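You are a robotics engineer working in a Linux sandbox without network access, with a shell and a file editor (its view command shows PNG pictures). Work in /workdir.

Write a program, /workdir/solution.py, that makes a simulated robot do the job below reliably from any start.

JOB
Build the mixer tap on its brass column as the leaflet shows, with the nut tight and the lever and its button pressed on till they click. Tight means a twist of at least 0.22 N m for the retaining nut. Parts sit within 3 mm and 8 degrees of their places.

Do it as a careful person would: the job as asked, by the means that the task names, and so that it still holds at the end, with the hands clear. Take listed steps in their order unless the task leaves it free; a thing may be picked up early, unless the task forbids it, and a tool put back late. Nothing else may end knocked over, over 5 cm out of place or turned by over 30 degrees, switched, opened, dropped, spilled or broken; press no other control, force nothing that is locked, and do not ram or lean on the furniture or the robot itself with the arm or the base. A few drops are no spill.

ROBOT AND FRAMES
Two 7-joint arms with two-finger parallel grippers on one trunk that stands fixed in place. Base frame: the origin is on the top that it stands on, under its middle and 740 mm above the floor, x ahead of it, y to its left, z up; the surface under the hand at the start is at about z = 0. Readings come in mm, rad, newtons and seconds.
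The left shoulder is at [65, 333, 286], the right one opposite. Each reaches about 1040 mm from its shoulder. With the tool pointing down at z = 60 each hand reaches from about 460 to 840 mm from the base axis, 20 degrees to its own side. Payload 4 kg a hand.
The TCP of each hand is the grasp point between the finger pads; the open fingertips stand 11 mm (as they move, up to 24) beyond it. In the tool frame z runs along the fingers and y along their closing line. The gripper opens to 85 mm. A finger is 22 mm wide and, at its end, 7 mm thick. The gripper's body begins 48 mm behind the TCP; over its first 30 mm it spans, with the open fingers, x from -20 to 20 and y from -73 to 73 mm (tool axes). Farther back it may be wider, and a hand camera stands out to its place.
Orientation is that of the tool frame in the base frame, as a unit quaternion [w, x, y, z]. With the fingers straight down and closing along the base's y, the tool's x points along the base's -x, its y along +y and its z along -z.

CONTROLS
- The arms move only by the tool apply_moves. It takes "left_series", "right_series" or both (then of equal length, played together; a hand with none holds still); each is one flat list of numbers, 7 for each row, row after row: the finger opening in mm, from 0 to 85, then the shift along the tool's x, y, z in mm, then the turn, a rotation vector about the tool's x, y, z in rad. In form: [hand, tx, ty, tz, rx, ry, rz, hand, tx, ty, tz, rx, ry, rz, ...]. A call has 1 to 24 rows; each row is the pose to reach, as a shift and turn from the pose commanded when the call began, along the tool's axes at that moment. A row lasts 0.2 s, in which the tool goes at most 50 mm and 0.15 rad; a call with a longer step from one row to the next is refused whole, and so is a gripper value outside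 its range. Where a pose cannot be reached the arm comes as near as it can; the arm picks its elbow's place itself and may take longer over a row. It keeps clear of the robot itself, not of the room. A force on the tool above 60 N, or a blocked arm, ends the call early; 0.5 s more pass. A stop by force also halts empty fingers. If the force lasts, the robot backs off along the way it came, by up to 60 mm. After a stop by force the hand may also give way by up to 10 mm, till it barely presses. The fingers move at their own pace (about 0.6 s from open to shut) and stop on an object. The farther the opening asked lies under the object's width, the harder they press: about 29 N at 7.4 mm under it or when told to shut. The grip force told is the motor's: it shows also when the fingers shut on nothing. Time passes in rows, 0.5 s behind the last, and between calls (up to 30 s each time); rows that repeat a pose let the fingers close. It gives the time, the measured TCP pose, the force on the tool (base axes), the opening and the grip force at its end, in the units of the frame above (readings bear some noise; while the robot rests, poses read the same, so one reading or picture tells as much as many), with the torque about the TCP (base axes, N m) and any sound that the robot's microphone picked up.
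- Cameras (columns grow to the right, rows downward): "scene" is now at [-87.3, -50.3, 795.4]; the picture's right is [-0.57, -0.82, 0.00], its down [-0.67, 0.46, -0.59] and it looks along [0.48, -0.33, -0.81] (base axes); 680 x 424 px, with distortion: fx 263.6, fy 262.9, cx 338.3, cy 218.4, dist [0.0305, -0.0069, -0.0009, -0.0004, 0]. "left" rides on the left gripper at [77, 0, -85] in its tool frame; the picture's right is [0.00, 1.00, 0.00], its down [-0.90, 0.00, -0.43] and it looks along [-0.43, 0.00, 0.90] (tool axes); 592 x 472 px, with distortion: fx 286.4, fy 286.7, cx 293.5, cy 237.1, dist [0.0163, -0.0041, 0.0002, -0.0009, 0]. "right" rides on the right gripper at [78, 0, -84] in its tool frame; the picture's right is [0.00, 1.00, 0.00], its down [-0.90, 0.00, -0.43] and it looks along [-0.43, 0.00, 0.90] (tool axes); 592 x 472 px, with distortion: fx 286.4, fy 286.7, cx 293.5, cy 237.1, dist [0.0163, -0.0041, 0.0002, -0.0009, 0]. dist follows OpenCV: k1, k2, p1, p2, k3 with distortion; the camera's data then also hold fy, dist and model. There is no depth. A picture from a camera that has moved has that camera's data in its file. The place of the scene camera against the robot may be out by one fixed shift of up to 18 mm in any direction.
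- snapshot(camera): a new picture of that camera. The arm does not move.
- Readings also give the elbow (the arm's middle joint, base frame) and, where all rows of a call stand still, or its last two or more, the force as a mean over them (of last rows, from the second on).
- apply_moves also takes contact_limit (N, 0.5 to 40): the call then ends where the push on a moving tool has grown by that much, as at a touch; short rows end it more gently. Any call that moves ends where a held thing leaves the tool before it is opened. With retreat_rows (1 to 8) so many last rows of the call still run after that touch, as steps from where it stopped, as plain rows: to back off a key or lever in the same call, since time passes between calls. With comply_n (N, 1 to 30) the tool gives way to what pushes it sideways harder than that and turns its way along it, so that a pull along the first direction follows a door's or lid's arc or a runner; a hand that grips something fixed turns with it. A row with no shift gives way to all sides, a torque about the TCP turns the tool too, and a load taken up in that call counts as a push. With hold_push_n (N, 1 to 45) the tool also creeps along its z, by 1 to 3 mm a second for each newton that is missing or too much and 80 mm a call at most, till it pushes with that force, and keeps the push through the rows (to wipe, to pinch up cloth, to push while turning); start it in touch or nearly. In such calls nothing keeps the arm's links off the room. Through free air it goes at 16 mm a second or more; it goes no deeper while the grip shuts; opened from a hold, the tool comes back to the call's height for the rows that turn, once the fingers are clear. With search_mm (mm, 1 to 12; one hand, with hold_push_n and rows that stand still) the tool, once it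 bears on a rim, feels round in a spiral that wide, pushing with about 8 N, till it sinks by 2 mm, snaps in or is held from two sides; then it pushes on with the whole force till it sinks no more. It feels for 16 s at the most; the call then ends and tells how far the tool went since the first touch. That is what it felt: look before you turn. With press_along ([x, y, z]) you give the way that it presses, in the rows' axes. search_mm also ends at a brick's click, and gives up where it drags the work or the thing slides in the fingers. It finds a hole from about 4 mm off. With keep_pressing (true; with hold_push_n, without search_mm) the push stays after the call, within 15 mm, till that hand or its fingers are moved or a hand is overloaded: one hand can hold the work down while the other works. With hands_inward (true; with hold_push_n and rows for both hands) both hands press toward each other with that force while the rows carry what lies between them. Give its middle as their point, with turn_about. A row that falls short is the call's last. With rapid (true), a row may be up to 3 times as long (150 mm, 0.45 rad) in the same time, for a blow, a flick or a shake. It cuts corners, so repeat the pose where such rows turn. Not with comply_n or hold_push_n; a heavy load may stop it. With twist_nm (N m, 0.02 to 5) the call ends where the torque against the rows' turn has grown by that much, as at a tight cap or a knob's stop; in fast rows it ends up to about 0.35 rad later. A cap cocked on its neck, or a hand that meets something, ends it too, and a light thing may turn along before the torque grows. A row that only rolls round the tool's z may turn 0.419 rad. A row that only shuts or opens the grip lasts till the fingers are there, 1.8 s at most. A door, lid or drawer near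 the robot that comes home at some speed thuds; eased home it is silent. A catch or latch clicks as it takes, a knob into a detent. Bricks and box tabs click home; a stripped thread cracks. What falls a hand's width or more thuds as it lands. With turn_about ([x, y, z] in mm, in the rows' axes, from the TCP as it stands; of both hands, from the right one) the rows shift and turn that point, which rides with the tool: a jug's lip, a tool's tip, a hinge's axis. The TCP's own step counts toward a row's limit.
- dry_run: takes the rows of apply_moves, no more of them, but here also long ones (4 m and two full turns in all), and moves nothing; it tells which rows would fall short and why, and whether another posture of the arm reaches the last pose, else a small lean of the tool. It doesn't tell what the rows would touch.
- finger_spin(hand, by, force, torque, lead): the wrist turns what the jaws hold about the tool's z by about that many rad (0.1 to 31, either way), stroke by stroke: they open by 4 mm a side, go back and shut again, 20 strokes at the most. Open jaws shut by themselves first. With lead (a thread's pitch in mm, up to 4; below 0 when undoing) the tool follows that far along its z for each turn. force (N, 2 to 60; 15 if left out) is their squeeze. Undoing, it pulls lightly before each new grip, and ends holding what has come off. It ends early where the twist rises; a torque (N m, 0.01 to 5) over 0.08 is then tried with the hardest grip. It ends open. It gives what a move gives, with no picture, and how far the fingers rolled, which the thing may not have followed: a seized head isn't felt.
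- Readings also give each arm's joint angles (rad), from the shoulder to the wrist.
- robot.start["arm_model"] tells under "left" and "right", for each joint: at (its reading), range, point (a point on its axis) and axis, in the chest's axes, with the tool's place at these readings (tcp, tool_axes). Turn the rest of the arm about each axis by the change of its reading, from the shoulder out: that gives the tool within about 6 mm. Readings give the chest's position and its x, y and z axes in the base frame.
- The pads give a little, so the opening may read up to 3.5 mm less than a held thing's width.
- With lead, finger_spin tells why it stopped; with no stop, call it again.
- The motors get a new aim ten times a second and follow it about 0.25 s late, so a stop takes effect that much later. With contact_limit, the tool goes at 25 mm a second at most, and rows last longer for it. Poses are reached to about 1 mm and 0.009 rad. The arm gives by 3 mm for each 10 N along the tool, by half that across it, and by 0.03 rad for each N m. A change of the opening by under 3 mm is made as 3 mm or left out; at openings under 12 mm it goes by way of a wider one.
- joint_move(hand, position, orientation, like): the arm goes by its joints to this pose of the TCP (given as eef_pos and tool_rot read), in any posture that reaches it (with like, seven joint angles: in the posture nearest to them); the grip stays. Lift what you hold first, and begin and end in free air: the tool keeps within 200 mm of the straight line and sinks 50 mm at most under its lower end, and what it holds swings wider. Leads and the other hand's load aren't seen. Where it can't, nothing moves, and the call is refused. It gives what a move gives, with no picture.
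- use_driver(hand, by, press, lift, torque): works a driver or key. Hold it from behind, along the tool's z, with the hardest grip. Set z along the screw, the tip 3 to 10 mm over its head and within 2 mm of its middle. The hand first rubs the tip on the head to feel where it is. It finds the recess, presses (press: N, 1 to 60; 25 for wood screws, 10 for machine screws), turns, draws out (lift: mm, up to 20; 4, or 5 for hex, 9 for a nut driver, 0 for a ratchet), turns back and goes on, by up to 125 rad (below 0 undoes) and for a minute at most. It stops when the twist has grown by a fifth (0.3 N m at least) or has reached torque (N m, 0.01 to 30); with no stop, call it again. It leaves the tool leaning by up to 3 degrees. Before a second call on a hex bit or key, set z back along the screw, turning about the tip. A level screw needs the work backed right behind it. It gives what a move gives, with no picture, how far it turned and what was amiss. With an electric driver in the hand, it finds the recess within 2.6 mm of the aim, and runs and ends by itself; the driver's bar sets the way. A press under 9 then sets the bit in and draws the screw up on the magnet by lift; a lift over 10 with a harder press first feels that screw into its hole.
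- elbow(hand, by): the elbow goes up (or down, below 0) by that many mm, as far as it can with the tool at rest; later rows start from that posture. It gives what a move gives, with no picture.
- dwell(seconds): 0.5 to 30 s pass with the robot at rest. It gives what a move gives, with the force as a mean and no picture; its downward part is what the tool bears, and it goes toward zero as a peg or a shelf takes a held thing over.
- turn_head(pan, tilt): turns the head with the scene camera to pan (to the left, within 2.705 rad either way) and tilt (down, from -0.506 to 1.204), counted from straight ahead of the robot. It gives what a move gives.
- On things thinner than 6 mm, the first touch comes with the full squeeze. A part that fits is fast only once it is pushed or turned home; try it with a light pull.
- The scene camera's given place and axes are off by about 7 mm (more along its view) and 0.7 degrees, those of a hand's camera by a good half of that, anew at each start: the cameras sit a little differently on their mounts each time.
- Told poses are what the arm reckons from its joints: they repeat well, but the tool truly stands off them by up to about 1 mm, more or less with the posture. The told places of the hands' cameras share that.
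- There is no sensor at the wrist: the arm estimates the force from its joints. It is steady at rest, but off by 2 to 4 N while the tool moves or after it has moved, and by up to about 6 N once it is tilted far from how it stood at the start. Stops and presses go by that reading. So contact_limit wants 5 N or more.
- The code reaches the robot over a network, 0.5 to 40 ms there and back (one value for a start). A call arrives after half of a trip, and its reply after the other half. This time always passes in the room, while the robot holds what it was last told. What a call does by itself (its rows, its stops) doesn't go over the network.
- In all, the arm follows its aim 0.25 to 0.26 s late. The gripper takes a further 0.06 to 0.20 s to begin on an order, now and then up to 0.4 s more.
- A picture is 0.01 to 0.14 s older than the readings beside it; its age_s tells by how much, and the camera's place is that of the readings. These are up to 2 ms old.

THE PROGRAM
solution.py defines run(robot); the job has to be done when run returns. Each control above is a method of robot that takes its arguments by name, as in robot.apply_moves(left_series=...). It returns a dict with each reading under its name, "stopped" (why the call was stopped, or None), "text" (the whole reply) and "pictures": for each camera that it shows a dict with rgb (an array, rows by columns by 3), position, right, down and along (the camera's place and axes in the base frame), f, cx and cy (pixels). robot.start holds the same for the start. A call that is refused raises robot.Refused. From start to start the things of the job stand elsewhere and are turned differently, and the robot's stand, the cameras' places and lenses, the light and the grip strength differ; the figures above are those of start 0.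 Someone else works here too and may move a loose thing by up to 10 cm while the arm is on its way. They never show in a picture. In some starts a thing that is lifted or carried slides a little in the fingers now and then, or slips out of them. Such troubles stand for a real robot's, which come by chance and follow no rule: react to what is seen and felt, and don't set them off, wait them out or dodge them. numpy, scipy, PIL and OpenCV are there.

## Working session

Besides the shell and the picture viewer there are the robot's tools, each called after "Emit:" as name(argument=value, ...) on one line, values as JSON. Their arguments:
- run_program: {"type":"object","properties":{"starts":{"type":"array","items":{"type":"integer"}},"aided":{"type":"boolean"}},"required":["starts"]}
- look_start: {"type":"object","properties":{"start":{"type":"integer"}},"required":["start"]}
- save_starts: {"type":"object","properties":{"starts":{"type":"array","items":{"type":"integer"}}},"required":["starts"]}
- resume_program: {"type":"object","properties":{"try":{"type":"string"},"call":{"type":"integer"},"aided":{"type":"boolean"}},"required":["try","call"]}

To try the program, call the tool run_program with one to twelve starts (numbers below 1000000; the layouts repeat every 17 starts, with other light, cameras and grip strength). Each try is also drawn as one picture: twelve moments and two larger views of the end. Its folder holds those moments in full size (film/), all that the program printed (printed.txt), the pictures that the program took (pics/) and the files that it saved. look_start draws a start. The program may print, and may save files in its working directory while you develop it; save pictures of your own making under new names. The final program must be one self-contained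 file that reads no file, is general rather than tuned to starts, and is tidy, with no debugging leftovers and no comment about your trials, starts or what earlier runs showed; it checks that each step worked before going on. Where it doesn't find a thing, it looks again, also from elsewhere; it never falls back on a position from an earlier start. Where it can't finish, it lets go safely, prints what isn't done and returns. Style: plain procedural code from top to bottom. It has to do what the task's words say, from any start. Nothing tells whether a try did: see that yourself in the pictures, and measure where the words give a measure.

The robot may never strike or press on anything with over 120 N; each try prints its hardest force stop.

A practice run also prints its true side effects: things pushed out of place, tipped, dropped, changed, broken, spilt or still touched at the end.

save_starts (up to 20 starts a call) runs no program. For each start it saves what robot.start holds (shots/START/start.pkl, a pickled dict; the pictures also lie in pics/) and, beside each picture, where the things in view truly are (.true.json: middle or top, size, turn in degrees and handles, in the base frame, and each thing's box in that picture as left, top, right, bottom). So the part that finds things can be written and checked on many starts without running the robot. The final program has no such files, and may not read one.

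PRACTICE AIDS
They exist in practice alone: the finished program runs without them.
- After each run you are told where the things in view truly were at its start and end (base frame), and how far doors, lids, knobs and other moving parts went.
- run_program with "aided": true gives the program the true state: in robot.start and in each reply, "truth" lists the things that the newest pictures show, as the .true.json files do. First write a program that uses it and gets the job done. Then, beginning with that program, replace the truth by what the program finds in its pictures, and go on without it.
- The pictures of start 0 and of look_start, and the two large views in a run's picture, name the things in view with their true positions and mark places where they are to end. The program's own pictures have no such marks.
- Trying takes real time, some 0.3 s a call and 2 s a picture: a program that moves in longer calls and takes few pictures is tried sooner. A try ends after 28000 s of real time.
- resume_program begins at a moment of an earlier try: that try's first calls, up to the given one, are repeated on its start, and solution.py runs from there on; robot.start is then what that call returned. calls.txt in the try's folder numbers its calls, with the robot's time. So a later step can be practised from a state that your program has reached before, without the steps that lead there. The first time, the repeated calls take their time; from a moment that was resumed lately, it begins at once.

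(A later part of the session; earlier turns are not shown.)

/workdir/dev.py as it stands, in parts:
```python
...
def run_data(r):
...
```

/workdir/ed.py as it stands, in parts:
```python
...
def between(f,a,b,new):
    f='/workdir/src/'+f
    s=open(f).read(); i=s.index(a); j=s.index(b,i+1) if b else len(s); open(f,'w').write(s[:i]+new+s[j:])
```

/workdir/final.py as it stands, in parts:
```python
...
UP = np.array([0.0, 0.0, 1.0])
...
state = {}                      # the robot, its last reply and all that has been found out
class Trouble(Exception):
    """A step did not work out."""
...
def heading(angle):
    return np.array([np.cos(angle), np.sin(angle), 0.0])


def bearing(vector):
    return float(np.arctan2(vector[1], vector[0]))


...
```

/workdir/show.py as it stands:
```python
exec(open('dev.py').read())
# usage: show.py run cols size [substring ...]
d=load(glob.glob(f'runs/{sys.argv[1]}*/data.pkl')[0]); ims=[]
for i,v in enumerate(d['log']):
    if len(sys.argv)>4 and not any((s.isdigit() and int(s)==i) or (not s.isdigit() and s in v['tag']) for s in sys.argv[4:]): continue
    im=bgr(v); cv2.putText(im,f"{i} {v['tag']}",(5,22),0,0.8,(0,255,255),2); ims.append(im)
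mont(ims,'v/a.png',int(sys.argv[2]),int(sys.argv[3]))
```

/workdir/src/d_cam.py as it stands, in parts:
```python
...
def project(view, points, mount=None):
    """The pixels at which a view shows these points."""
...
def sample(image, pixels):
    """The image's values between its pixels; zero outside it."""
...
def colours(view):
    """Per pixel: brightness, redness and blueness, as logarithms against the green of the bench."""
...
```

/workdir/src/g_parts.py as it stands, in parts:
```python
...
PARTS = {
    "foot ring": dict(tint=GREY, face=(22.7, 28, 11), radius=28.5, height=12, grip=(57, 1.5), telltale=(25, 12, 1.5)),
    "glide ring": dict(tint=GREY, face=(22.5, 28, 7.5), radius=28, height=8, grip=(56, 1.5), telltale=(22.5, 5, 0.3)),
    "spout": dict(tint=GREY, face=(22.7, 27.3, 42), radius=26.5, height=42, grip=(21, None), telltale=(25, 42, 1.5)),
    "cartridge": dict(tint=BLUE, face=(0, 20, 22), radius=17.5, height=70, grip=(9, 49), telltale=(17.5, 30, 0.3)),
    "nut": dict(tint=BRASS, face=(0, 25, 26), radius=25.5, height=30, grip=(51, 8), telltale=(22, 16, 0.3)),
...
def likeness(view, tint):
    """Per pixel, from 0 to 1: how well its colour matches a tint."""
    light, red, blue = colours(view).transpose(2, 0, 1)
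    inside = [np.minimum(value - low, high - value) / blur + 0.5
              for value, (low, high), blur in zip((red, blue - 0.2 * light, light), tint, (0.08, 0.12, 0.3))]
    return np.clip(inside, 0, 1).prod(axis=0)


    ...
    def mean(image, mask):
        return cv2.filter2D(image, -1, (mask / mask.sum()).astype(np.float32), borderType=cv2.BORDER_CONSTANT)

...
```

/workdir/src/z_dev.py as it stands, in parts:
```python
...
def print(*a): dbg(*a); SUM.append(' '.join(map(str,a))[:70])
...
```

```bash
cd /workdir && python show.py 049_start3413 2 800 80 81 82 83 && cp v/a.png v/b.png && python show.py 049_start3428 1 1100 sits; cat src/j_fallen.py | sed -n 1,200p
```

```text
# ---------------------------------------------------------------- making out a part that may lie anyhow
# Here a part is a few round bodies, each with its tint, the two ends of its axis, and its outer and inner radius.

def sleeve(tint, low, high, outer, inner=-9):
    return tint, low * UP, high * UP, outer, inner


def rod(start, end, radius):
    return GREY, np.array(start, float), np.array(end, float), radius, -9


BODIES = {
    "foot ring": [sleeve(GREY, 0, 12, 28, 22.7)],
    "glide ring": [sleeve(GREY, 0, 8, 28.2, 22.5)],
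    "spout": [sleeve(GREY, 0, 42, 26.5, 22.7), rod((27, 0, 20), (162, 0, 71), 9), rod((161, 0, 30), (161, 0, 70), 10)],
    "cartridge": [sleeve(BLUE, 0, 35.5, 17.5), sleeve(GREY, 35.5, 46.5, 11.6), sleeve(GREY, 46.5, 70, 5)],
    "nut": [sleeve(BRASS, 0, 27, 25.5, 22), sleeve(BRASS, 27, 30, 25.5, 12.4)],
    "limiter ring": [sleeve(RED, 0, 9, 16.7, 12)],
    "dome": [sleeve(GREY, 0, 37, 29, 26.5), sleeve(GREY, 37, 43, 24.5, 18.4)],
    "lever": [sleeve(GREY, 0, 28, 21), rod((18, -4.5, 21.7), (94, -4.5, 33.4), 4.3),
              rod((18, 4.5, 21.7), (94, 4.5, 33.4), 4.3)],
    "button": [sleeve(TEAL, 0, 5, 5), sleeve(TEAL, 5, 14, 9)],
}
RINGS = ("foot ring", "glide ring", "limiter ring")     # these are alike from both sides


def extent(name):
    """The middle of a part in its own frame, and how far the part reaches from there."""
    balls = part_balls(name, (np.zeros(3), np.eye(3)))
    middle = ((balls[:, :3] + balls[:, 3:]).max(axis=0) + (balls[:, :3] - balls[:, 3:]).min(axis=0)) / 2
    return middle, (np.linalg.norm(balls[:, :3] - middle, axis=1) + balls[:, 3]).max()


def sag(name, axes):
    """How far a part's lowest point lies under its origin, for one set of axes or many."""
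    up = axes[..., 2, :]
    return np.max([outer * np.sqrt(np.maximum(1 - (up @ unit(end - start)) ** 2, 0)) - up @ point
                   for _, start, end, outer, _ in BODIES[name] for point in (start, end)], axis=0)


def covered(body, positions, axes, eye, rays, grown):
    """For each pose of a part and each ray from the eye: whether the ray meets this body, grown by so much."""
    _, start, end, outer, inner = body
    along, away = np.float32(axes @ unit(end - start)), np.float32(eye - positions - axes @ start)
    height = np.sum(away * along, axis=1, keepdims=True)
    away -= height * along
    climb, toward, distance = along @ rays.T + 1e-7, away @ rays.T, np.sum(away ** 2, axis=1, keepdims=True)
    flat = np.maximum(1 - climb ** 2, 1e-6)
    ends = (-grown - height) / climb, (float(np.linalg.norm(end - start)) + grown - height) / climb
    nearest = np.clip(-toward / flat, np.minimum(*ends), np.maximum(*ends))
    least, *others = (distance + far * (2 * toward + far * flat) for far in (nearest, *ends))
    return (least < (outer + grown) ** 2) & (np.maximum(*others) > max(inner - grown, 0) ** 2)


def agreement(name, views, positions, axes, middle, span):
    """For each pose, up to 1: how well the part's colours fill its silhouette in the views, and end with it."""
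    scores = []
    for view in views:
        eye, across = camera_pose(view)
        across = np.cross(unit(middle - eye), across[:, 0])
        across = np.array([unit(across), unit(np.cross(middle - eye, across))])
        points = middle + np.array(list(product(np.linspace(-span, span, 36), repeat=2))) @ across
        points = points[in_sight(view, points) & in_the_open(eye, points)]
        if len(points) < 300:
            continue
        rays = np.float32((points - eye) / np.linalg.norm(points - eye, axis=1, keepdims=True))
        tints = np.array([tinted(view, body[0], project(view, points)) for body in BODIES[name]])[:, None]
        inside, near = (np.array([covered(body, positions, axes, eye, rays, grown) for body in BODIES[name]])
                        for grown in (0, span / 9))
        within, beside = (np.sum((hits * tints).max(axis=0) * zone, axis=1) / (zone.sum(axis=1) + 8) for hits, zone
                          in ((inside, inside.any(axis=0)), (near, near.any(axis=0) & ~inside.any(axis=0))))
        scores.append(within - beside)
    return np.mean(scores, axis=0) if scores else np.zeros(len(positions))


@lru_cache(12)
def tint_layers(view, tint):
    """Per pixel: its likeness to a tint, and how far its hue is from the bench's."""
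    hue = shades(view)[..., :3] / shades(view)[..., :3].mean(axis=2, keepdims=True)
    return np.dstack([likeness(view, tint), np.linalg.norm(hue - 1, axis=2)]).astype(np.float32)


def tinted(view, tint, pixels):
    """From 0 to 1: how much of each pixel a thing of this tint fills."""
    like, strength = sample(tint_layers(view, tint), pixels).T
    usual = np.percentile(strength[like > 0.7], 65) if (like > 0.7).any() else 1.0
    return like * np.clip(2 * strength / usual - 0.5, 0, 1)


def best_pose(name, views, place, starts, spread=1.0):
    """Score, position and axes of the pose that agrees best with the views, bred from these axes near a place."""
    dice = np.random.default_rng(1)
    own_middle, reach = extent(name)
    axes = np.repeat(starts, -(-600 // len(starts)), axis=0)
    middles = place * [1, 1, 0] + dice.normal(0, (6 + reach / 4) * spread, (len(axes), 3)) * [1, 1, 0]
    lifts = np.maximum(dice.normal(-10, 15, len(axes)), 0) * spread
    for step in np.geomspace(spread, 0.06, 11):
        positions = middles - axes @ own_middle
        positions[:, 2] = sag(name, axes) + lifts
        middle = np.median(positions + axes @ own_middle, axis=0)
        scores = agreement(name, views, positions, axes, middle, reach + 6 + 18 * step)
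        scores -= 0.003 * lifts
        order = np.argsort(-scores)
        best = scores[order[0]], positions[order[0]], axes[order[0]]
        parents = np.repeat(order[:15], 10)
        sway = dice.normal(0, step, (len(parents), 6)) * (np.arange(len(parents)) % 10 > 0)[:, None]
        middles, lifts = middles[parents] + 5 * sway[:, :3], np.maximum(lifts[parents] + 4 * sway[:, 2], 0)
        axes = turn(sway[:, 3:] * min(7 / reach, 0.3)) @ axes[parents]
    return best


def resting(name, middle, yaw, tilt):
    """The pose of a part that lies on the bench with its middle over this place, tipped toward yaw."""
    axes = turn(yaw * UP) @ turn([0, tilt, 0])
    return (middle - axes @ extent(name)[0]) * [1, 1, 0] + sag(name, axes) * UP, axes


def button_pose(views, place):
    """Score and pose of the button. Its silhouette is too small to tell, so edges are fitted for each way it rests."""
    fits = []
    for tilt, count in ((0, 1), (0.93, 12), (np.pi / 2, 12), (np.pi, 1)):
        for yaw in np.arange(count) * np.pi / 6:
            def placed(numbers, _):
                return (*resting("button", place + numbers * [1, 1, 0], yaw + numbers[2], tilt), None)

            numbers, met = fit(views, lambda eye: outline_of("button", eye), placed, np.zeros(3), (4, 2), [30, 30, 0.3])
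            fits.append((met + 0.05 * (tilt == 0), placed(numbers, None)[:2]))
    dbg(' button', [(round(s, 2), round(tilt_of(f[1]), 1)) for s, f in sorted(fits, key=lambda each: -each[0])[:14:2]]) #DBG
    return max(fits, key=FIRST)


def top_shows(name, views, frame):
    """How well the views that face its top bear out this pose of a part; middling if none does."""
    facing = [view for view in views if unit(camera_pose(view)[0] - frame[0]) @ frame[1][:, 2] > 0.35]
    return measure(name, facing, *frame, [2, 2, 2, 0.01, 0.01, 0.1], (4, 2))[2] if facing else 0.55


def fallen_pose(name, views, place, expected):
    """Score and pose of a part that may lie anyhow near a place, perhaps with the expected axes."""
    tilts = [[(0, 0, 0)], [(np.pi / 2, 0, 0), (-np.pi / 2, 0, 0)], [(np.pi, 0, 0)]]
    yaws = np.arange(36) * np.pi / 18
    found = [best_pose(name, views, place, [turn(yaw * UP) @ turn(tilt) for yaw, tilt in product(yaws, group)])
             for group in tilts]
    dbg(' poses', [(round(float(s), 2), round(tilt_of(a), 1)) for s, p, a in found]) #DBG
    score, position, axes = max(found, key=FIRST)
    middle, tilt = position + axes @ extent(name)[0], round(tilt_of(axes) / np.pi * 2) * np.pi / 2
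    if name == "button" and score > 0.4:
        return button_pose(views, middle)
    on_bench = position[2] - sag(name, axes) < 8 and abs(tilt - tilt_of(axes)) < (0.2 if name in RINGS else 0.5)
    lying = (position, axes)
    if on_bench and name not in ("lever", "spout"):
        lying = resting(name, middle, bearing(axes[:, 2]), tilt)
    if name in ("nut", "dome"):
        ends = [lying, compose(lying, (PARTS[name]["height"] * UP, turn([0, np.pi, 0])))]
        lying = max(ends, key=lambda end: top_shows(name, views, end) + 0.2 * end[1][:2, 2] @ expected[:2, 2])
    return score, lying


def standing_pose(name, views, place):
    """The pose of the part if it stands near this place as it did at first, or None."""
    for _, position, axes in sightings(name, views[0], *[(middle - 170, middle + 170) for middle in place[:2]]):
        if np.hypot(*(position + axes @ extent(name)[0] - place)[:2]) < extent(name)[1] + 15:
            position, axes, met = measure(name, views, position, axes, lying_freedom(name))
            dbg(' standing', name, np.round(position), round(met, 2)) #DBG
            if met > {"spout": 0.3, "button": 0.72}.get(name, 0.54):
                return position, axes
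    return None


def tint_map(views, tint, points):
    """How much of a tint the views show round each point of a map; views from straight above count most."""
    total, weights = np.zeros(points.shape[:2]), np.full(points.shape[:2], 0.01)
    for view in views:
        eye, seen = camera_pose(view)[0], in_sight(view, points)
        weight = in_the_open(eye, points[seen]) * (eye[2] / np.linalg.norm(eye - points[seen], axis=1)) ** 8
        total[seen] += weight * sample(likeness(view, tint), project(view, points[seen]))
        weights[seen] += weight
    return cv2.GaussianBlur(total / weights, (0, 0), 2)


def blots(name):
    """Leads to a part that may have fallen: its colour where the first views showed none, or showed the part itself."""
    points = ground(*bench_area(), 4, 10)
    points[gaps(points) < 0] += PLATE_TOP * UP
    before, now = (tint_map(views, PARTS[name]["tint"], points) for views in (state["first views"], state["views"]))
    before = cv2.dilate(before, np.ones((5, 5), np.uint8))
    for score, home, _ in leads(name, state["first views"]):
        before[np.linalg.norm(points - home, axis=2) < 60 * (score > 0.4)] = 0
    fresh = np.maximum(now - before, 0) * (gaps(points * [1, 1, 0] + 75 * UP) > 15) * (points[..., 0] > -40)
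    fresh = cv2.GaussianBlur(fresh.astype(np.float32), (0, 0), extent(name)[1] / 12)
    return [(0.25 + 0.2 * fresh[index], points[index] * [1, 1, 0] - extent(name)[0] * [1, 1, 0], np.eye(3))
            for index in peaks(fresh, 10, 0.06)]
```

View /workdir/v/b.png

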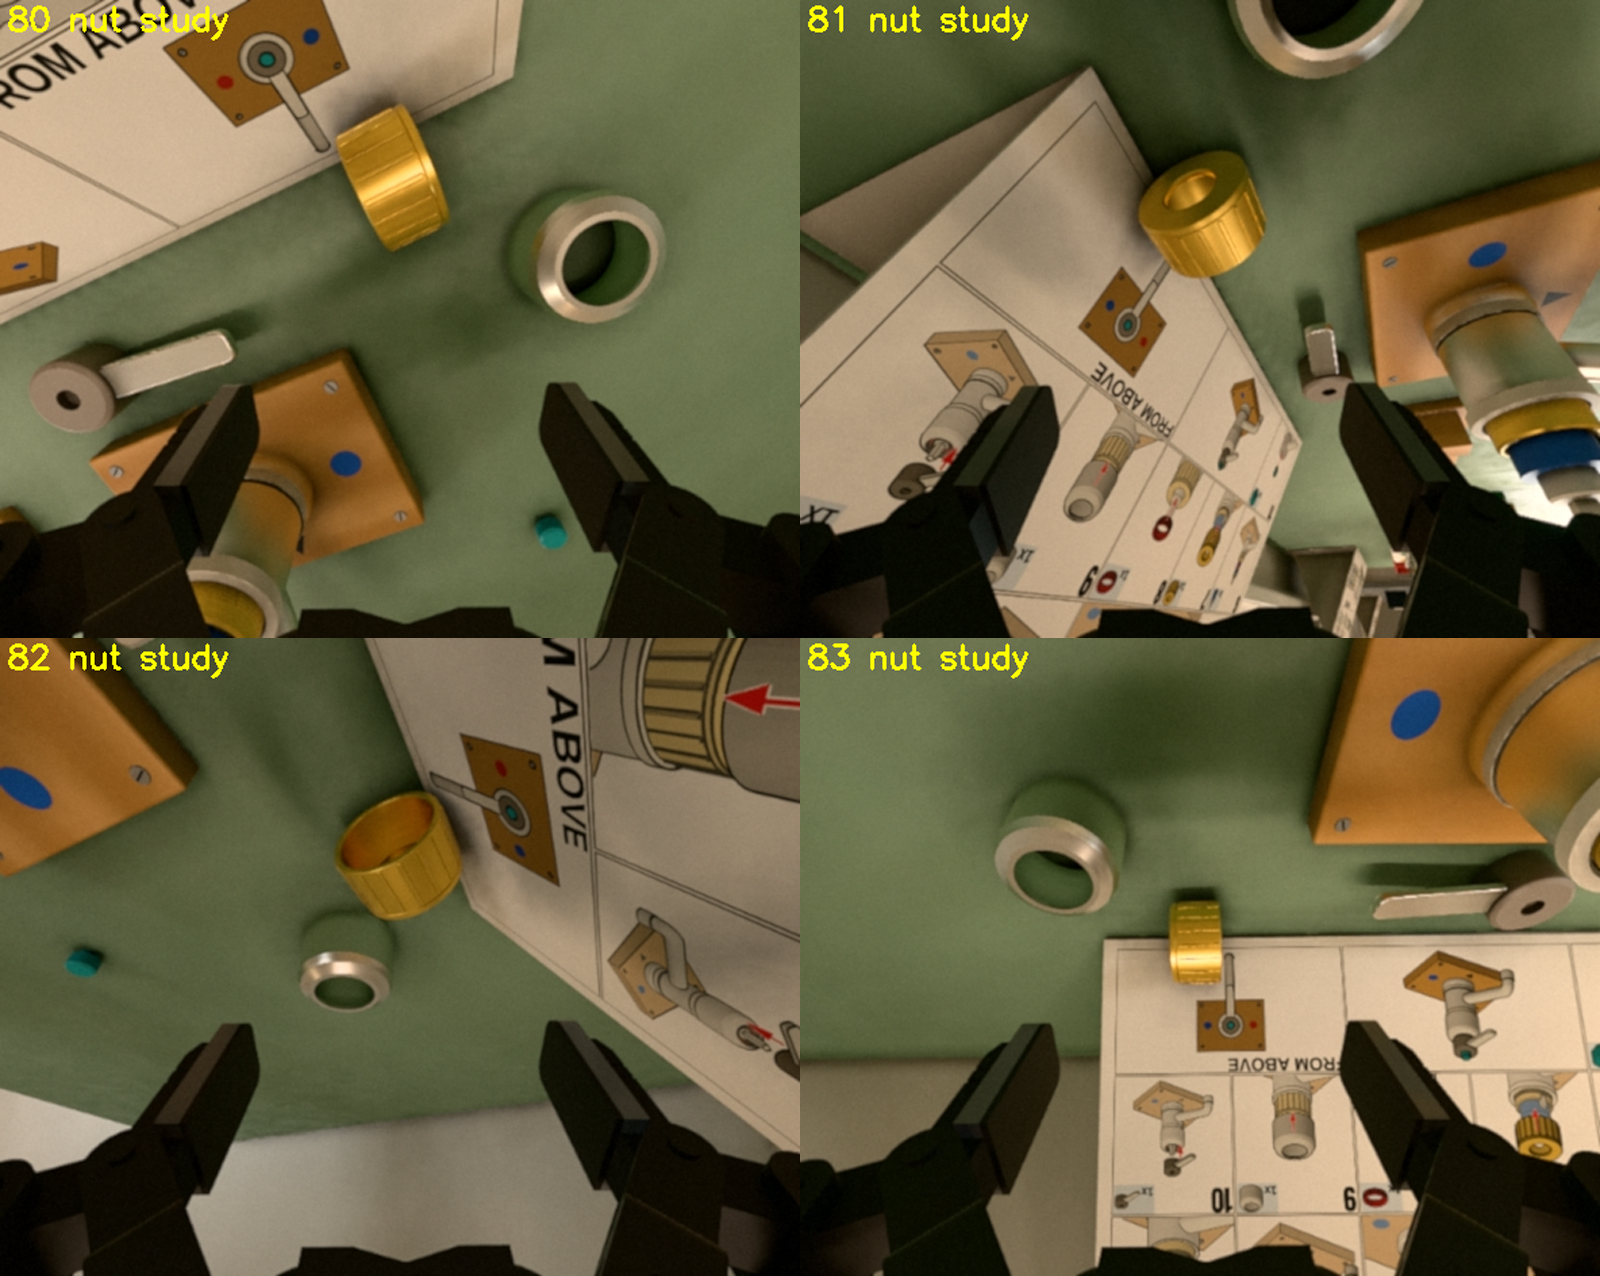

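View /workdir/v/a.png

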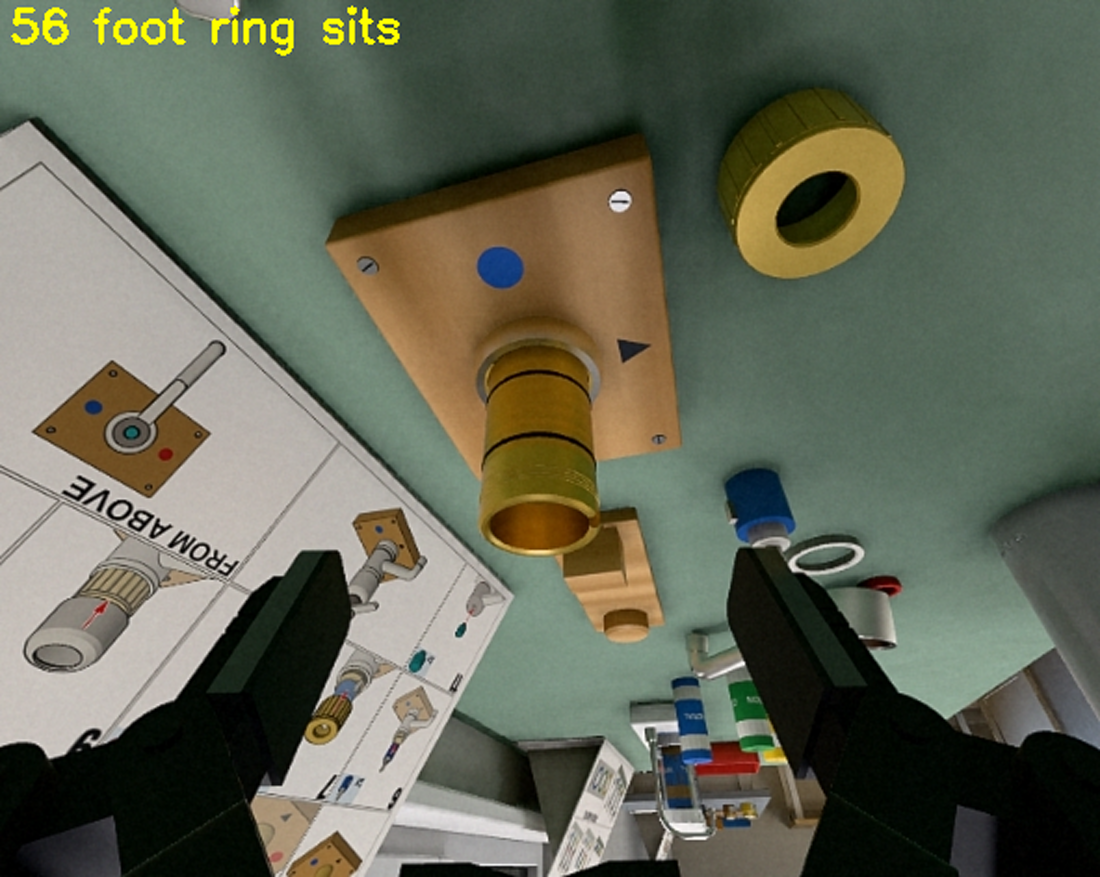

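```bash
cd /workdir && cat src/d_cam.py | sed -n 55,116p; cat > t_sits2.py <<'E'
from dev import *
def dbg(*a): pass
rows=[]
for f in sorted(glob.glob('runs/04[789]*/data.pkl')):
    d=run_data(f.split('/')[1]); L=[v for v in d['log'] if v['tag'].endswith('sits')]
    for v in L:
        name=v['tag'][:-5]
        if name not in('foot ring','spout'): continue
        seat={'foot ring':20,'spout':40}[name]
        ts=[t for t in v['truth'] if t['name'].endswith(name) and np.hypot(*(t['centre']-state['plate'])[:2])<90]
        on=[(t['centre'][2]) for t in ts]
        r,z,a=PARTS[name]['telltale']; yaw=bearing(v['tool'][1][:,0]); out=[]
        def pts(r,z,a,w=0.25): return np.array([state['plate']+(seat+z)*UP+r*heading(yaw+s*a+b) for s in(-1,1) for b in np.linspace(-w,w,5)])
        L0=likeness(v,PARTS[name]['tint']); C=colours(v)
        P,Q=pts(r,z,a),pts(r+8,z,a)
        print(f[5:18],name,on,'like %.2f %.2f'%(sample(L0,project(v,P)).mean(),sample(L0,project(v,Q)).mean()),np.round(sample(C,project(v,P)).mean(0),2),np.round(sample(C,project(v,Q)).mean(0),2))
E
export OMP_NUM_THREADS=1; python t_sits2.py | sort -k2,2 -k4,4
```

```text
    shape = pixels.shape[:-1]
    flat = pixels.reshape(-1, 2).astype(np.float32)
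    padded = np.concatenate([flat, np.zeros((-len(flat) % 512, 2), np.float32)]).reshape(-1, 512, 2)
    values = cv2.remap(image, padded, None, cv2.INTER_LINEAR)
    return values.reshape((-1,) + image.shape[2:])[:len(flat)].reshape(shape + image.shape[2:])


def in_sight(view, points):
    """Which points lie inside the picture and are not behind the hand's own fingers."""
    position, axes = camera_pose(view)
    pixels = project(view, points)
    rows, columns = view["rgb"].shape[:2]
    u, v = pixels[..., 0], pixels[..., 1]
    inside = (u > 2) & (u < columns - 3) & (v > 2) & (v < rows - 3) & ((points - position) @ axes[:, 2] > 20)
    if view["camera"] in HANDS:
        tcp, tool = view["tool"]
        eye, local = (position - tcp) @ tool, (points - tcp) @ tool
        gap, tip = view["width"] / 2, fingertip(view["width"])
        for x in (12, 0, -12):
            part = (eye[0] - x) / np.maximum(eye[0] - local[..., 0], 1e-3)
            aside, depth = np.abs(eye[1] + part * (local[..., 1] - eye[1])), eye[2] + part * (local[..., 2] - eye[2])
            finger = (aside > gap - 1.5) & (depth < tip + 2) & ((aside < gap + 11) | (depth < tip - 16))
            inside &= ~((part < 1) & (finger | (depth < -30)))
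    return inside


def ground(x_range, y_range, pitch, height):
    """A level grid of points."""
    xs, ys = np.meshgrid(np.arange(*x_range, pitch), np.arange(*y_range, pitch), indexing="ij")
    return np.stack([xs, ys, np.full(xs.shape, float(height))], axis=-1)


def bench_colour(view, logs):
    """The commonest green on the bench in this view or, if it shows too little, in the camera's last one."""
    points = ground((-60, 560), (-1200, 800), 5, 0).reshape(-1, 3)
    seen = sample(cv2.blur(logs, (3, 3)), project(view, points[in_sight(view, points)]))
    red, blue = seen[:, 1], seen[:, 2]
    seen = seen[(red + blue < -0.16) & (red > -0.5) & (red < 0.15) & (blue > -0.6) & (blue < 0.05)]
    if len(seen) > 400:
        counts, reds, blues = np.histogram2d(seen[:, 1], seen[:, 2], 65, [[-0.5, 0.15], [-0.6, 0.05]])
        i, j = np.unravel_index(cv2.GaussianBlur(counts, (0, 0), 2).argmax(), counts.shape)
        common = np.hypot(seen[:, 1] - reds[i], seen[:, 2] - blues[j]) < 0.06
        state["bench"][view["camera"]] = np.median(seen[common], axis=0)
    return state["bench"].get(view["camera"], np.float32([4.7, -0.17, -0.23]))


@lru_cache(2)
def colours(view):
    """Per pixel: brightness, redness and blueness, as logarithms against the green of the bench."""
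    logs = np.log(cv2.GaussianBlur(view["rgb"].astype(np.float32), (0, 0), 0.7) + 6)
    logs = np.dstack([logs.mean(axis=2), logs[..., 0] - logs[..., 1], logs[..., 2] - logs[..., 1]])
    if "bench" not in view:
        view["bench"] = bench_colour(view, logs)
    return logs - view["bench"]


def peaks(score, spacing, least):
    """Indices of the local maxima above a least value, the best first."""
    tops = cv2.dilate(score, np.ones((2 * spacing + 1,) * 2, np.uint8))
    found = np.argwhere((score >= tops) & (score > least))
    return [tuple(index) for index in found[np.argsort(-score[tuple(found.T)])]]

047_start3400 foot ring [26.0] like 1.00 0.10 [-0.08  0.16 -0.06] [-0.6   0.35 -0.37]
047_start3401 foot ring [26.0] like 1.00 0.55 [0.08 0.18 0.12] [-0.07  0.35 -0.11]
047_start3402 foot ring [26.0] like 1.00 0.00 [0.01 0.23 0.04] [-0.07  0.46 -0.37]
047_start3403 foot ring [26.0] like 1.00 0.24 [0.36 0.22 0.1 ] [-0.1   0.4  -0.19]
047_start3404 foot ring [26.0] like 1.00 0.42 [0.34 0.23 0.14] [ 0.17  0.39 -0.09]
047_start3405 foot ring [26.0] like 1.00 0.68 [0.6  0.22 0.19] [0.29 0.35 0.04]
047_start3406 foot ring [26.0] like 0.96 0.14 [-0.34  0.24 -0.04] [-0.09  0.4  -0.33]
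047_start3409 foot ring [26.0] like 0.99 0.00 [0.05 0.22 0.01] [-0.15  0.43 -0.33]
048_start3429 foot ring [26.0] like 1.00 0.15 [-0.    0.2   0.06] [-0.09  0.4  -0.23]
048_start3430 foot ring [26.0] like 1.00 0.43 [0.32 0.18 0.08] [-0.1   0.36 -0.16]
048_start3431 foot ring [26.0] like 0.98 0.00 [-0.    0.22  0.01] [-0.23  0.43 -0.35]
049_start3418 foot ring [26.0] like 1.00 1.00 [0.4  0.18 0.12] [0.24 0.28 0.02]
049_start3428 foot ring [26.0] like 0.75 0.00 [-0.21  0.28 -0.11] [-0.1   0.44 -0.3 ]
047_start3400 foot ring [] like 0.00 0.08 [-0.57  0.36 -0.39] [-0.6   0.36 -0.38]
047_start3401 foot ring [] like 0.68 0.51 [ 0.02  0.36 -0.12] [-0.01  0.36 -0.12]
047_start3402 foot ring [] like 0.00 0.00 [-0.09  0.45 -0.38] [ 0.    0.45 -0.34]
047_start3403 foot ring [] like 0.05 0.24 [-0.03  0.4  -0.2 ] [-0.07  0.39 -0.17]
047_start3404 foot ring [] like 0.34 0.40 [ 0.23  0.39 -0.07] [ 0.22  0.39 -0.08]
047_start3405 foot ring [] like 0.73 0.65 [0.37 0.36 0.03] [0.36 0.36 0.03]
047_start3406 foot ring [] like 0.09 0.14 [-0.17  0.4  -0.32] [-0.04  0.4  -0.3 ]
047_start3409 foot ring [] like 0.00 0.00 [-0.18  0.42 -0.32] [-0.12  0.43 -0.33]
048_start3420 foot ring [] like 0.00 0.15 [-0.19  0.39 -0.28] [-0.26  0.39 -0.26]
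047_start3400 spout [78.0] like 1.00 0.46 [0.49 0.21 0.1 ] [-0.04  0.27 -0.21]
047_start3400 spout [] like 0.10 0.17 [ 0.01  0.39 -0.23] [-0.02  0.18 -0.1 ]
047_start3401 spout [78.0] like 1.00 0.67 [-0.02  0.22  0.03] [-0.05  0.3  -0.09]
047_start3401 spout [] like 0.27 0.49 [ 0.11  0.38 -0.21] [-0.01  0.35 -0.14]
047_start3402 spout [78.0] like 1.00 0.40 [0.06 0.24 0.03] [ 0.03  0.36 -0.19]
047_start3402 spout [] like 0.00 0.11 [ 0.1   0.45 -0.34] [ 0.04  0.43 -0.3 ]
047_start3404 spout [78.0] like 1.00 0.56 [0.31 0.23 0.11] [0.31 0.23 0.01]
047_start3404 spout [78.0] like 1.00 0.56 [0.33 0.22 0.13] [0.31 0.24 0.02]
047_start3404 spout [78.0] like 1.00 0.57 [0.36 0.21 0.14] [0.31 0.24 0.01]
047_start3404 spout [] like 0.35 0.27 [ 0.22  0.37 -0.1 ] [ 0.15  0.22 -0.06]
047_start3405 spout [111.0] like 0.50 0.42 [-0.08  0.07 -0.06] [0.25 0.17 0.03]
047_start3405 spout [] like 0.73 0.44 [ 0.35  0.35 -0.03] [0.29 0.19 0.03]
047_start3406 spout [78.0] like 0.99 0.03 [-0.27  0.19  0.  ] [-0.13  0.08 -0.1 ]
047_start3406 spout [] like 0.13 0.07 [-0.06  0.17 -0.15] [-0.13  0.09 -0.12]
047_start3409 spout [78.0] like 1.00 0.41 [-0.04  0.21  0.03] [-0.16  0.34 -0.18]
047_start3409 spout [] like 0.00 0.16 [-0.01  0.41 -0.3 ] [-0.12  0.4  -0.28]
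048_start3433 spout [112.0] like 0.16 0.17 [-0.29  0.05 -0.11] [-0.06  0.22 -0.14]
048_start3433 spout [112.0] like 0.18 0.16 [-0.3   0.06 -0.11] [-0.07  0.22 -0.14]
048_start3433 spout [112.0] like 0.18 0.18 [-0.3   0.06 -0.11] [-0.07  0.23 -0.14]
048_start3433 spout [112.0] like 0.19 0.17 [-0.3   0.06 -0.11] [-0.07  0.23 -0.15]
048_start3433 spout [112.0] like 0.20 0.15 [-0.28  0.06 -0.11] [-0.05  0.23 -0.14]
048_start3433 spout [112.0] like 0.21 0.16 [-0.29  0.06 -0.11] [-0.07  0.23 -0.14]
048_start3433 spout [112.0] like 0.21 0.19 [-0.27  0.06 -0.11] [-0.04  0.23 -0.14]
048_start3433 spout [112.0] like 0.21 0.19 [-0.29  0.06 -0.11] [-0.06  0.24 -0.15]
048_start3433 spout [112.0] like 0.27 0.20 [-0.3   0.06 -0.11] [-0.06  0.23 -0.14]
048_start3433 spout [112.0] like 0.30 0.17 [-0.27  0.07 -0.11] [-0.04  0.23 -0.14]
048_start3433 spout [112.0] like 0.32 0.17 [-0.26  0.07 -0.1 ] [-0.05  0.23 -0.14]
049_start3410 spout [78.0] like 1.00 0.53 [0.2  0.2  0.05] [-0.06  0.25 -0.08]
```

```bash
cd /workdir && python - <<'E'
from ed import *
between('l_build.py','''            pixels = project(view, [middle + radius * heading(each) for each in yaws])''','''    raise Trouble("the tap cannot be seen from the side")''','''            on, beside = (project(view, [middle + far * heading(each) for each in yaws]) for far in (radius, radius + 8))
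            dbg(' sits', name, round(float(sample(likeness(view, PARTS[name]["tint"]), on).mean()), 2)) #DBG
            if name == "foot ring":     # it mirrors the wood of the plate, but is less red
                return (sample(colours(view), beside) - sample(colours(view), on))[:, 1].mean() > 0.05
            return sample(likeness(view, PARTS[name]["tint"]), on).mean() > (0.85 if name == "spout" else 0.55)
''')
E
sed -n '/^def sits_on_tap/,/^def recover/p' src/l_build.py; cat ed.py; grep -B7 -A4 -h "did not close" runs/049*/log.txt | cut -c1-150
```

```text
def sits_on_tap(name, seat):
    """Whether a picture from the side shows the part's colour where the part would cover the tap."""
    radius, height, angle = PARTS[name]["telltale"]
    middle, options = state["plate"] + (seat + height) * UP, []
    for hand, aside in product(state["column"], (-1.9, -1.6, -1.3, -1, 1, 1.3, 1.6, 1.9)):
        yaw = bearing(state["front"][:, 0]) + aside
        tool = (middle + 170 * (heading(yaw) + UP) - down(yaw, 0.45) @ CAMERA_PLACE, down(yaw, 0.45))
        if good_for_looking(hand, tool):
            options.append((strain(hand, *tool), hand, yaw, tool))
    for _, hand, yaw, tool in sorted(options, key=FIRST):
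        view = look_from(hand, tool)
        if view:
            tag('sits', name) #DBG
            yaws = yaw + np.add.outer([-angle, angle], np.linspace(-0.25, 0.25, 5)).ravel()
            on, beside = (project(view, [middle + far * heading(each) for each in yaws]) for far in (radius, radius + 8))
            dbg(' sits', name, round(float(sample(likeness(view, PARTS[name]["tint"]), on).mean()), 2)) #DBG
            if name == "foot ring":     # it mirrors the wood of the plate, but is less red
                return (sample(colours(view), beside) - sample(colours(view), on))[:, 1].mean() > 0.05
            return sample(likeness(view, PARTS[name]["tint"]), on).mean() > (0.85 if name == "spout" else 0.55)
    raise Trouble("the tap cannot be seen from the side")


def recover():
def sub(f,a,b,n=1):
    f='/workdir/src/'+f if '/' not in f else f
    s=open(f).read(); assert a in s,(f,a); assert n==0 or s.count(a)==n,(f,a,s.count(a)); open(f,'w').write(s.replace(a,b))
def between(f,a,b,new):
    f='/workdir/src/'+f
    s=open(f).read(); i=s.index(a); j=s.index(b,i+1) if b else len(s); open(f,'w').write(s[:i]+new+s[j:])
 study limiter ring [ 196. -100.    5.] 80
  T near [196.0, -100.0, 5.0] 0 160.0
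 standing limiter ring [ 197. -100.   -0.] 0.98
 plan right True 0.5 tilt 0.0 [-0. -0. 25.]
 hover [0.3 0.4 0. ] 0.98
  T lying [ 1.1 -0.2 -0.1] tilt 0 0 
 shut 0.0
Trying again, since the fingers did not close on the limiter ring as they should.
 study limiter ring [ 197. -100.    4.] 85
  T near [114.0, -113.0, 5.0] 0 146.0
 poses [(0.0, 0.0), (0.0, 1.6), (0.0, 3.1)]
 study limiter ring [ 197. -100.    5.] 89
--
 standing button [ 251. -665.   -0.] 0.58
 poses [(0.74, 0.0), (0.75, 1.5), (0.77, 2.8)]
 button [(0.76, 1.6), (0.66, 0.9), (0.53, 1.6), (0.52, 0.9), (0.48, 0.9), (0.48, 0.9), (0.46, 1.6)]
 turn cost 13.0 156 7
 turn right from 1.57 to 0.0 leans 0.69 0.88 [ 350. -565.    1.]
 turn hover 0.84 [ 0.1 -0.1  0.2]
 shut 0.0
Trying again, since the fingers did not close on the button as they should.
 study button [ 251. -664.    7.] 109
  T near [278.0, -748.0, 9.0] 90 -45.0
 poses [(0.0, 0.0), (0.0, 1.6), (0.0, 3.1)]
 study button [ 277. -750.    7.] 113
--
 study limiter ring [-24. 363.   5.] 72
  T near [-25.0, 363.0, 5.0] 0 -24.0
 standing limiter ring [-25. 364.  -0.] 0.67
 plan left True 14.5 tilt 0.8 [ 3. 12. 25.]
 hover [0.2 0.3 0. ] 0.62
  T lying [ 0.1  1.  -0.2] tilt 0 0 
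 shut 0.0
Trying again, since the fingers did not close on the limiter ring as they should.
joint move left [-55. 290. 139.]
joint move left [  5. 437. 139.]
 study limiter ring [-25. 364.   4.] 77
  T near [-29.0, 349.0, 5.0] 0 -28.0
--
  T near [145.0, 199.0, 5.0] 0 63.0
 standing limiter ring [146. 198.  -0.] 0.83
 plan right True 3.7 tilt 0.2 [ 0. -2. 26.]
joint move left [390. 330. 330.]
 hover [0.3 0.4 0. ] 1.0
  T lying [ 0.8 -0.2 -0.3] tilt 0 0 
 shut 0.0
Trying again, since the fingers did not close on the limiter ring as they should.
joint move left [ 72. 168. 139.]
 study limiter ring [146. 198.   4.] 119
  T near [238.0, 174.0, 5.0] 0 64.0
 poses [(0.0, 0.0), (0.0, 1.6), (0.0, 3.1)]
--
Trying again, since that ring is not the foot ring.
 inspect foot ring [192.  22.   0.] ['0.77 [192.  22.]']
 plan right True 0.3 tilt 0.0 [-0. -0. 21.]
 hover [0.5 0.7 0. ] 0.95
 footness [0.3 1.4 2.3 1.7] 5.3
  T lying [ 0.   0.1 -0. ] tilt 0 0 
 shut 45.6
Trying again, since the fingers did not close on the foot ring as they should.
 study foot ring [192.  22.   6.] 34
  T near [165.0, -25.0, 6.0] 0 -67.0
 standing spout [187. -11.  22.] 0.04
 poses [(0.06, 0.3), (0.19, 1.6), (0.06, 2.9)]
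--
 standing lever [ 458. -431.    0.] 0.13
 standing spout [ 445. -458.   27.] 0.08
 poses [(0.5, 0.3), (0.49, 1.6), (0.49, 3.1)]
 turn cost 3.4 702 7
 turn right from 0.27 to 0.07 leans 0.11 0.1 [ 388. -276.    1.]
 turn hover 0.44 [-0.2 -0.1  1. ]
 shut 30.4
Trying again, since the fingers did not close on the lever as they should.
 known [(0.32, array([ 418., -427.])), (0.25, array([-62., 358.])), (0.24, array([ 461., -436.])), (0.24, array([ 461., -436.])), (0.22, array([ 453.,
 study lever [ 456. -427.   19.] 140
  T near [429.0, -410.0, 16.0] 90 148.0
 standing lever [ 460. -426.   -0.] 0.1
```

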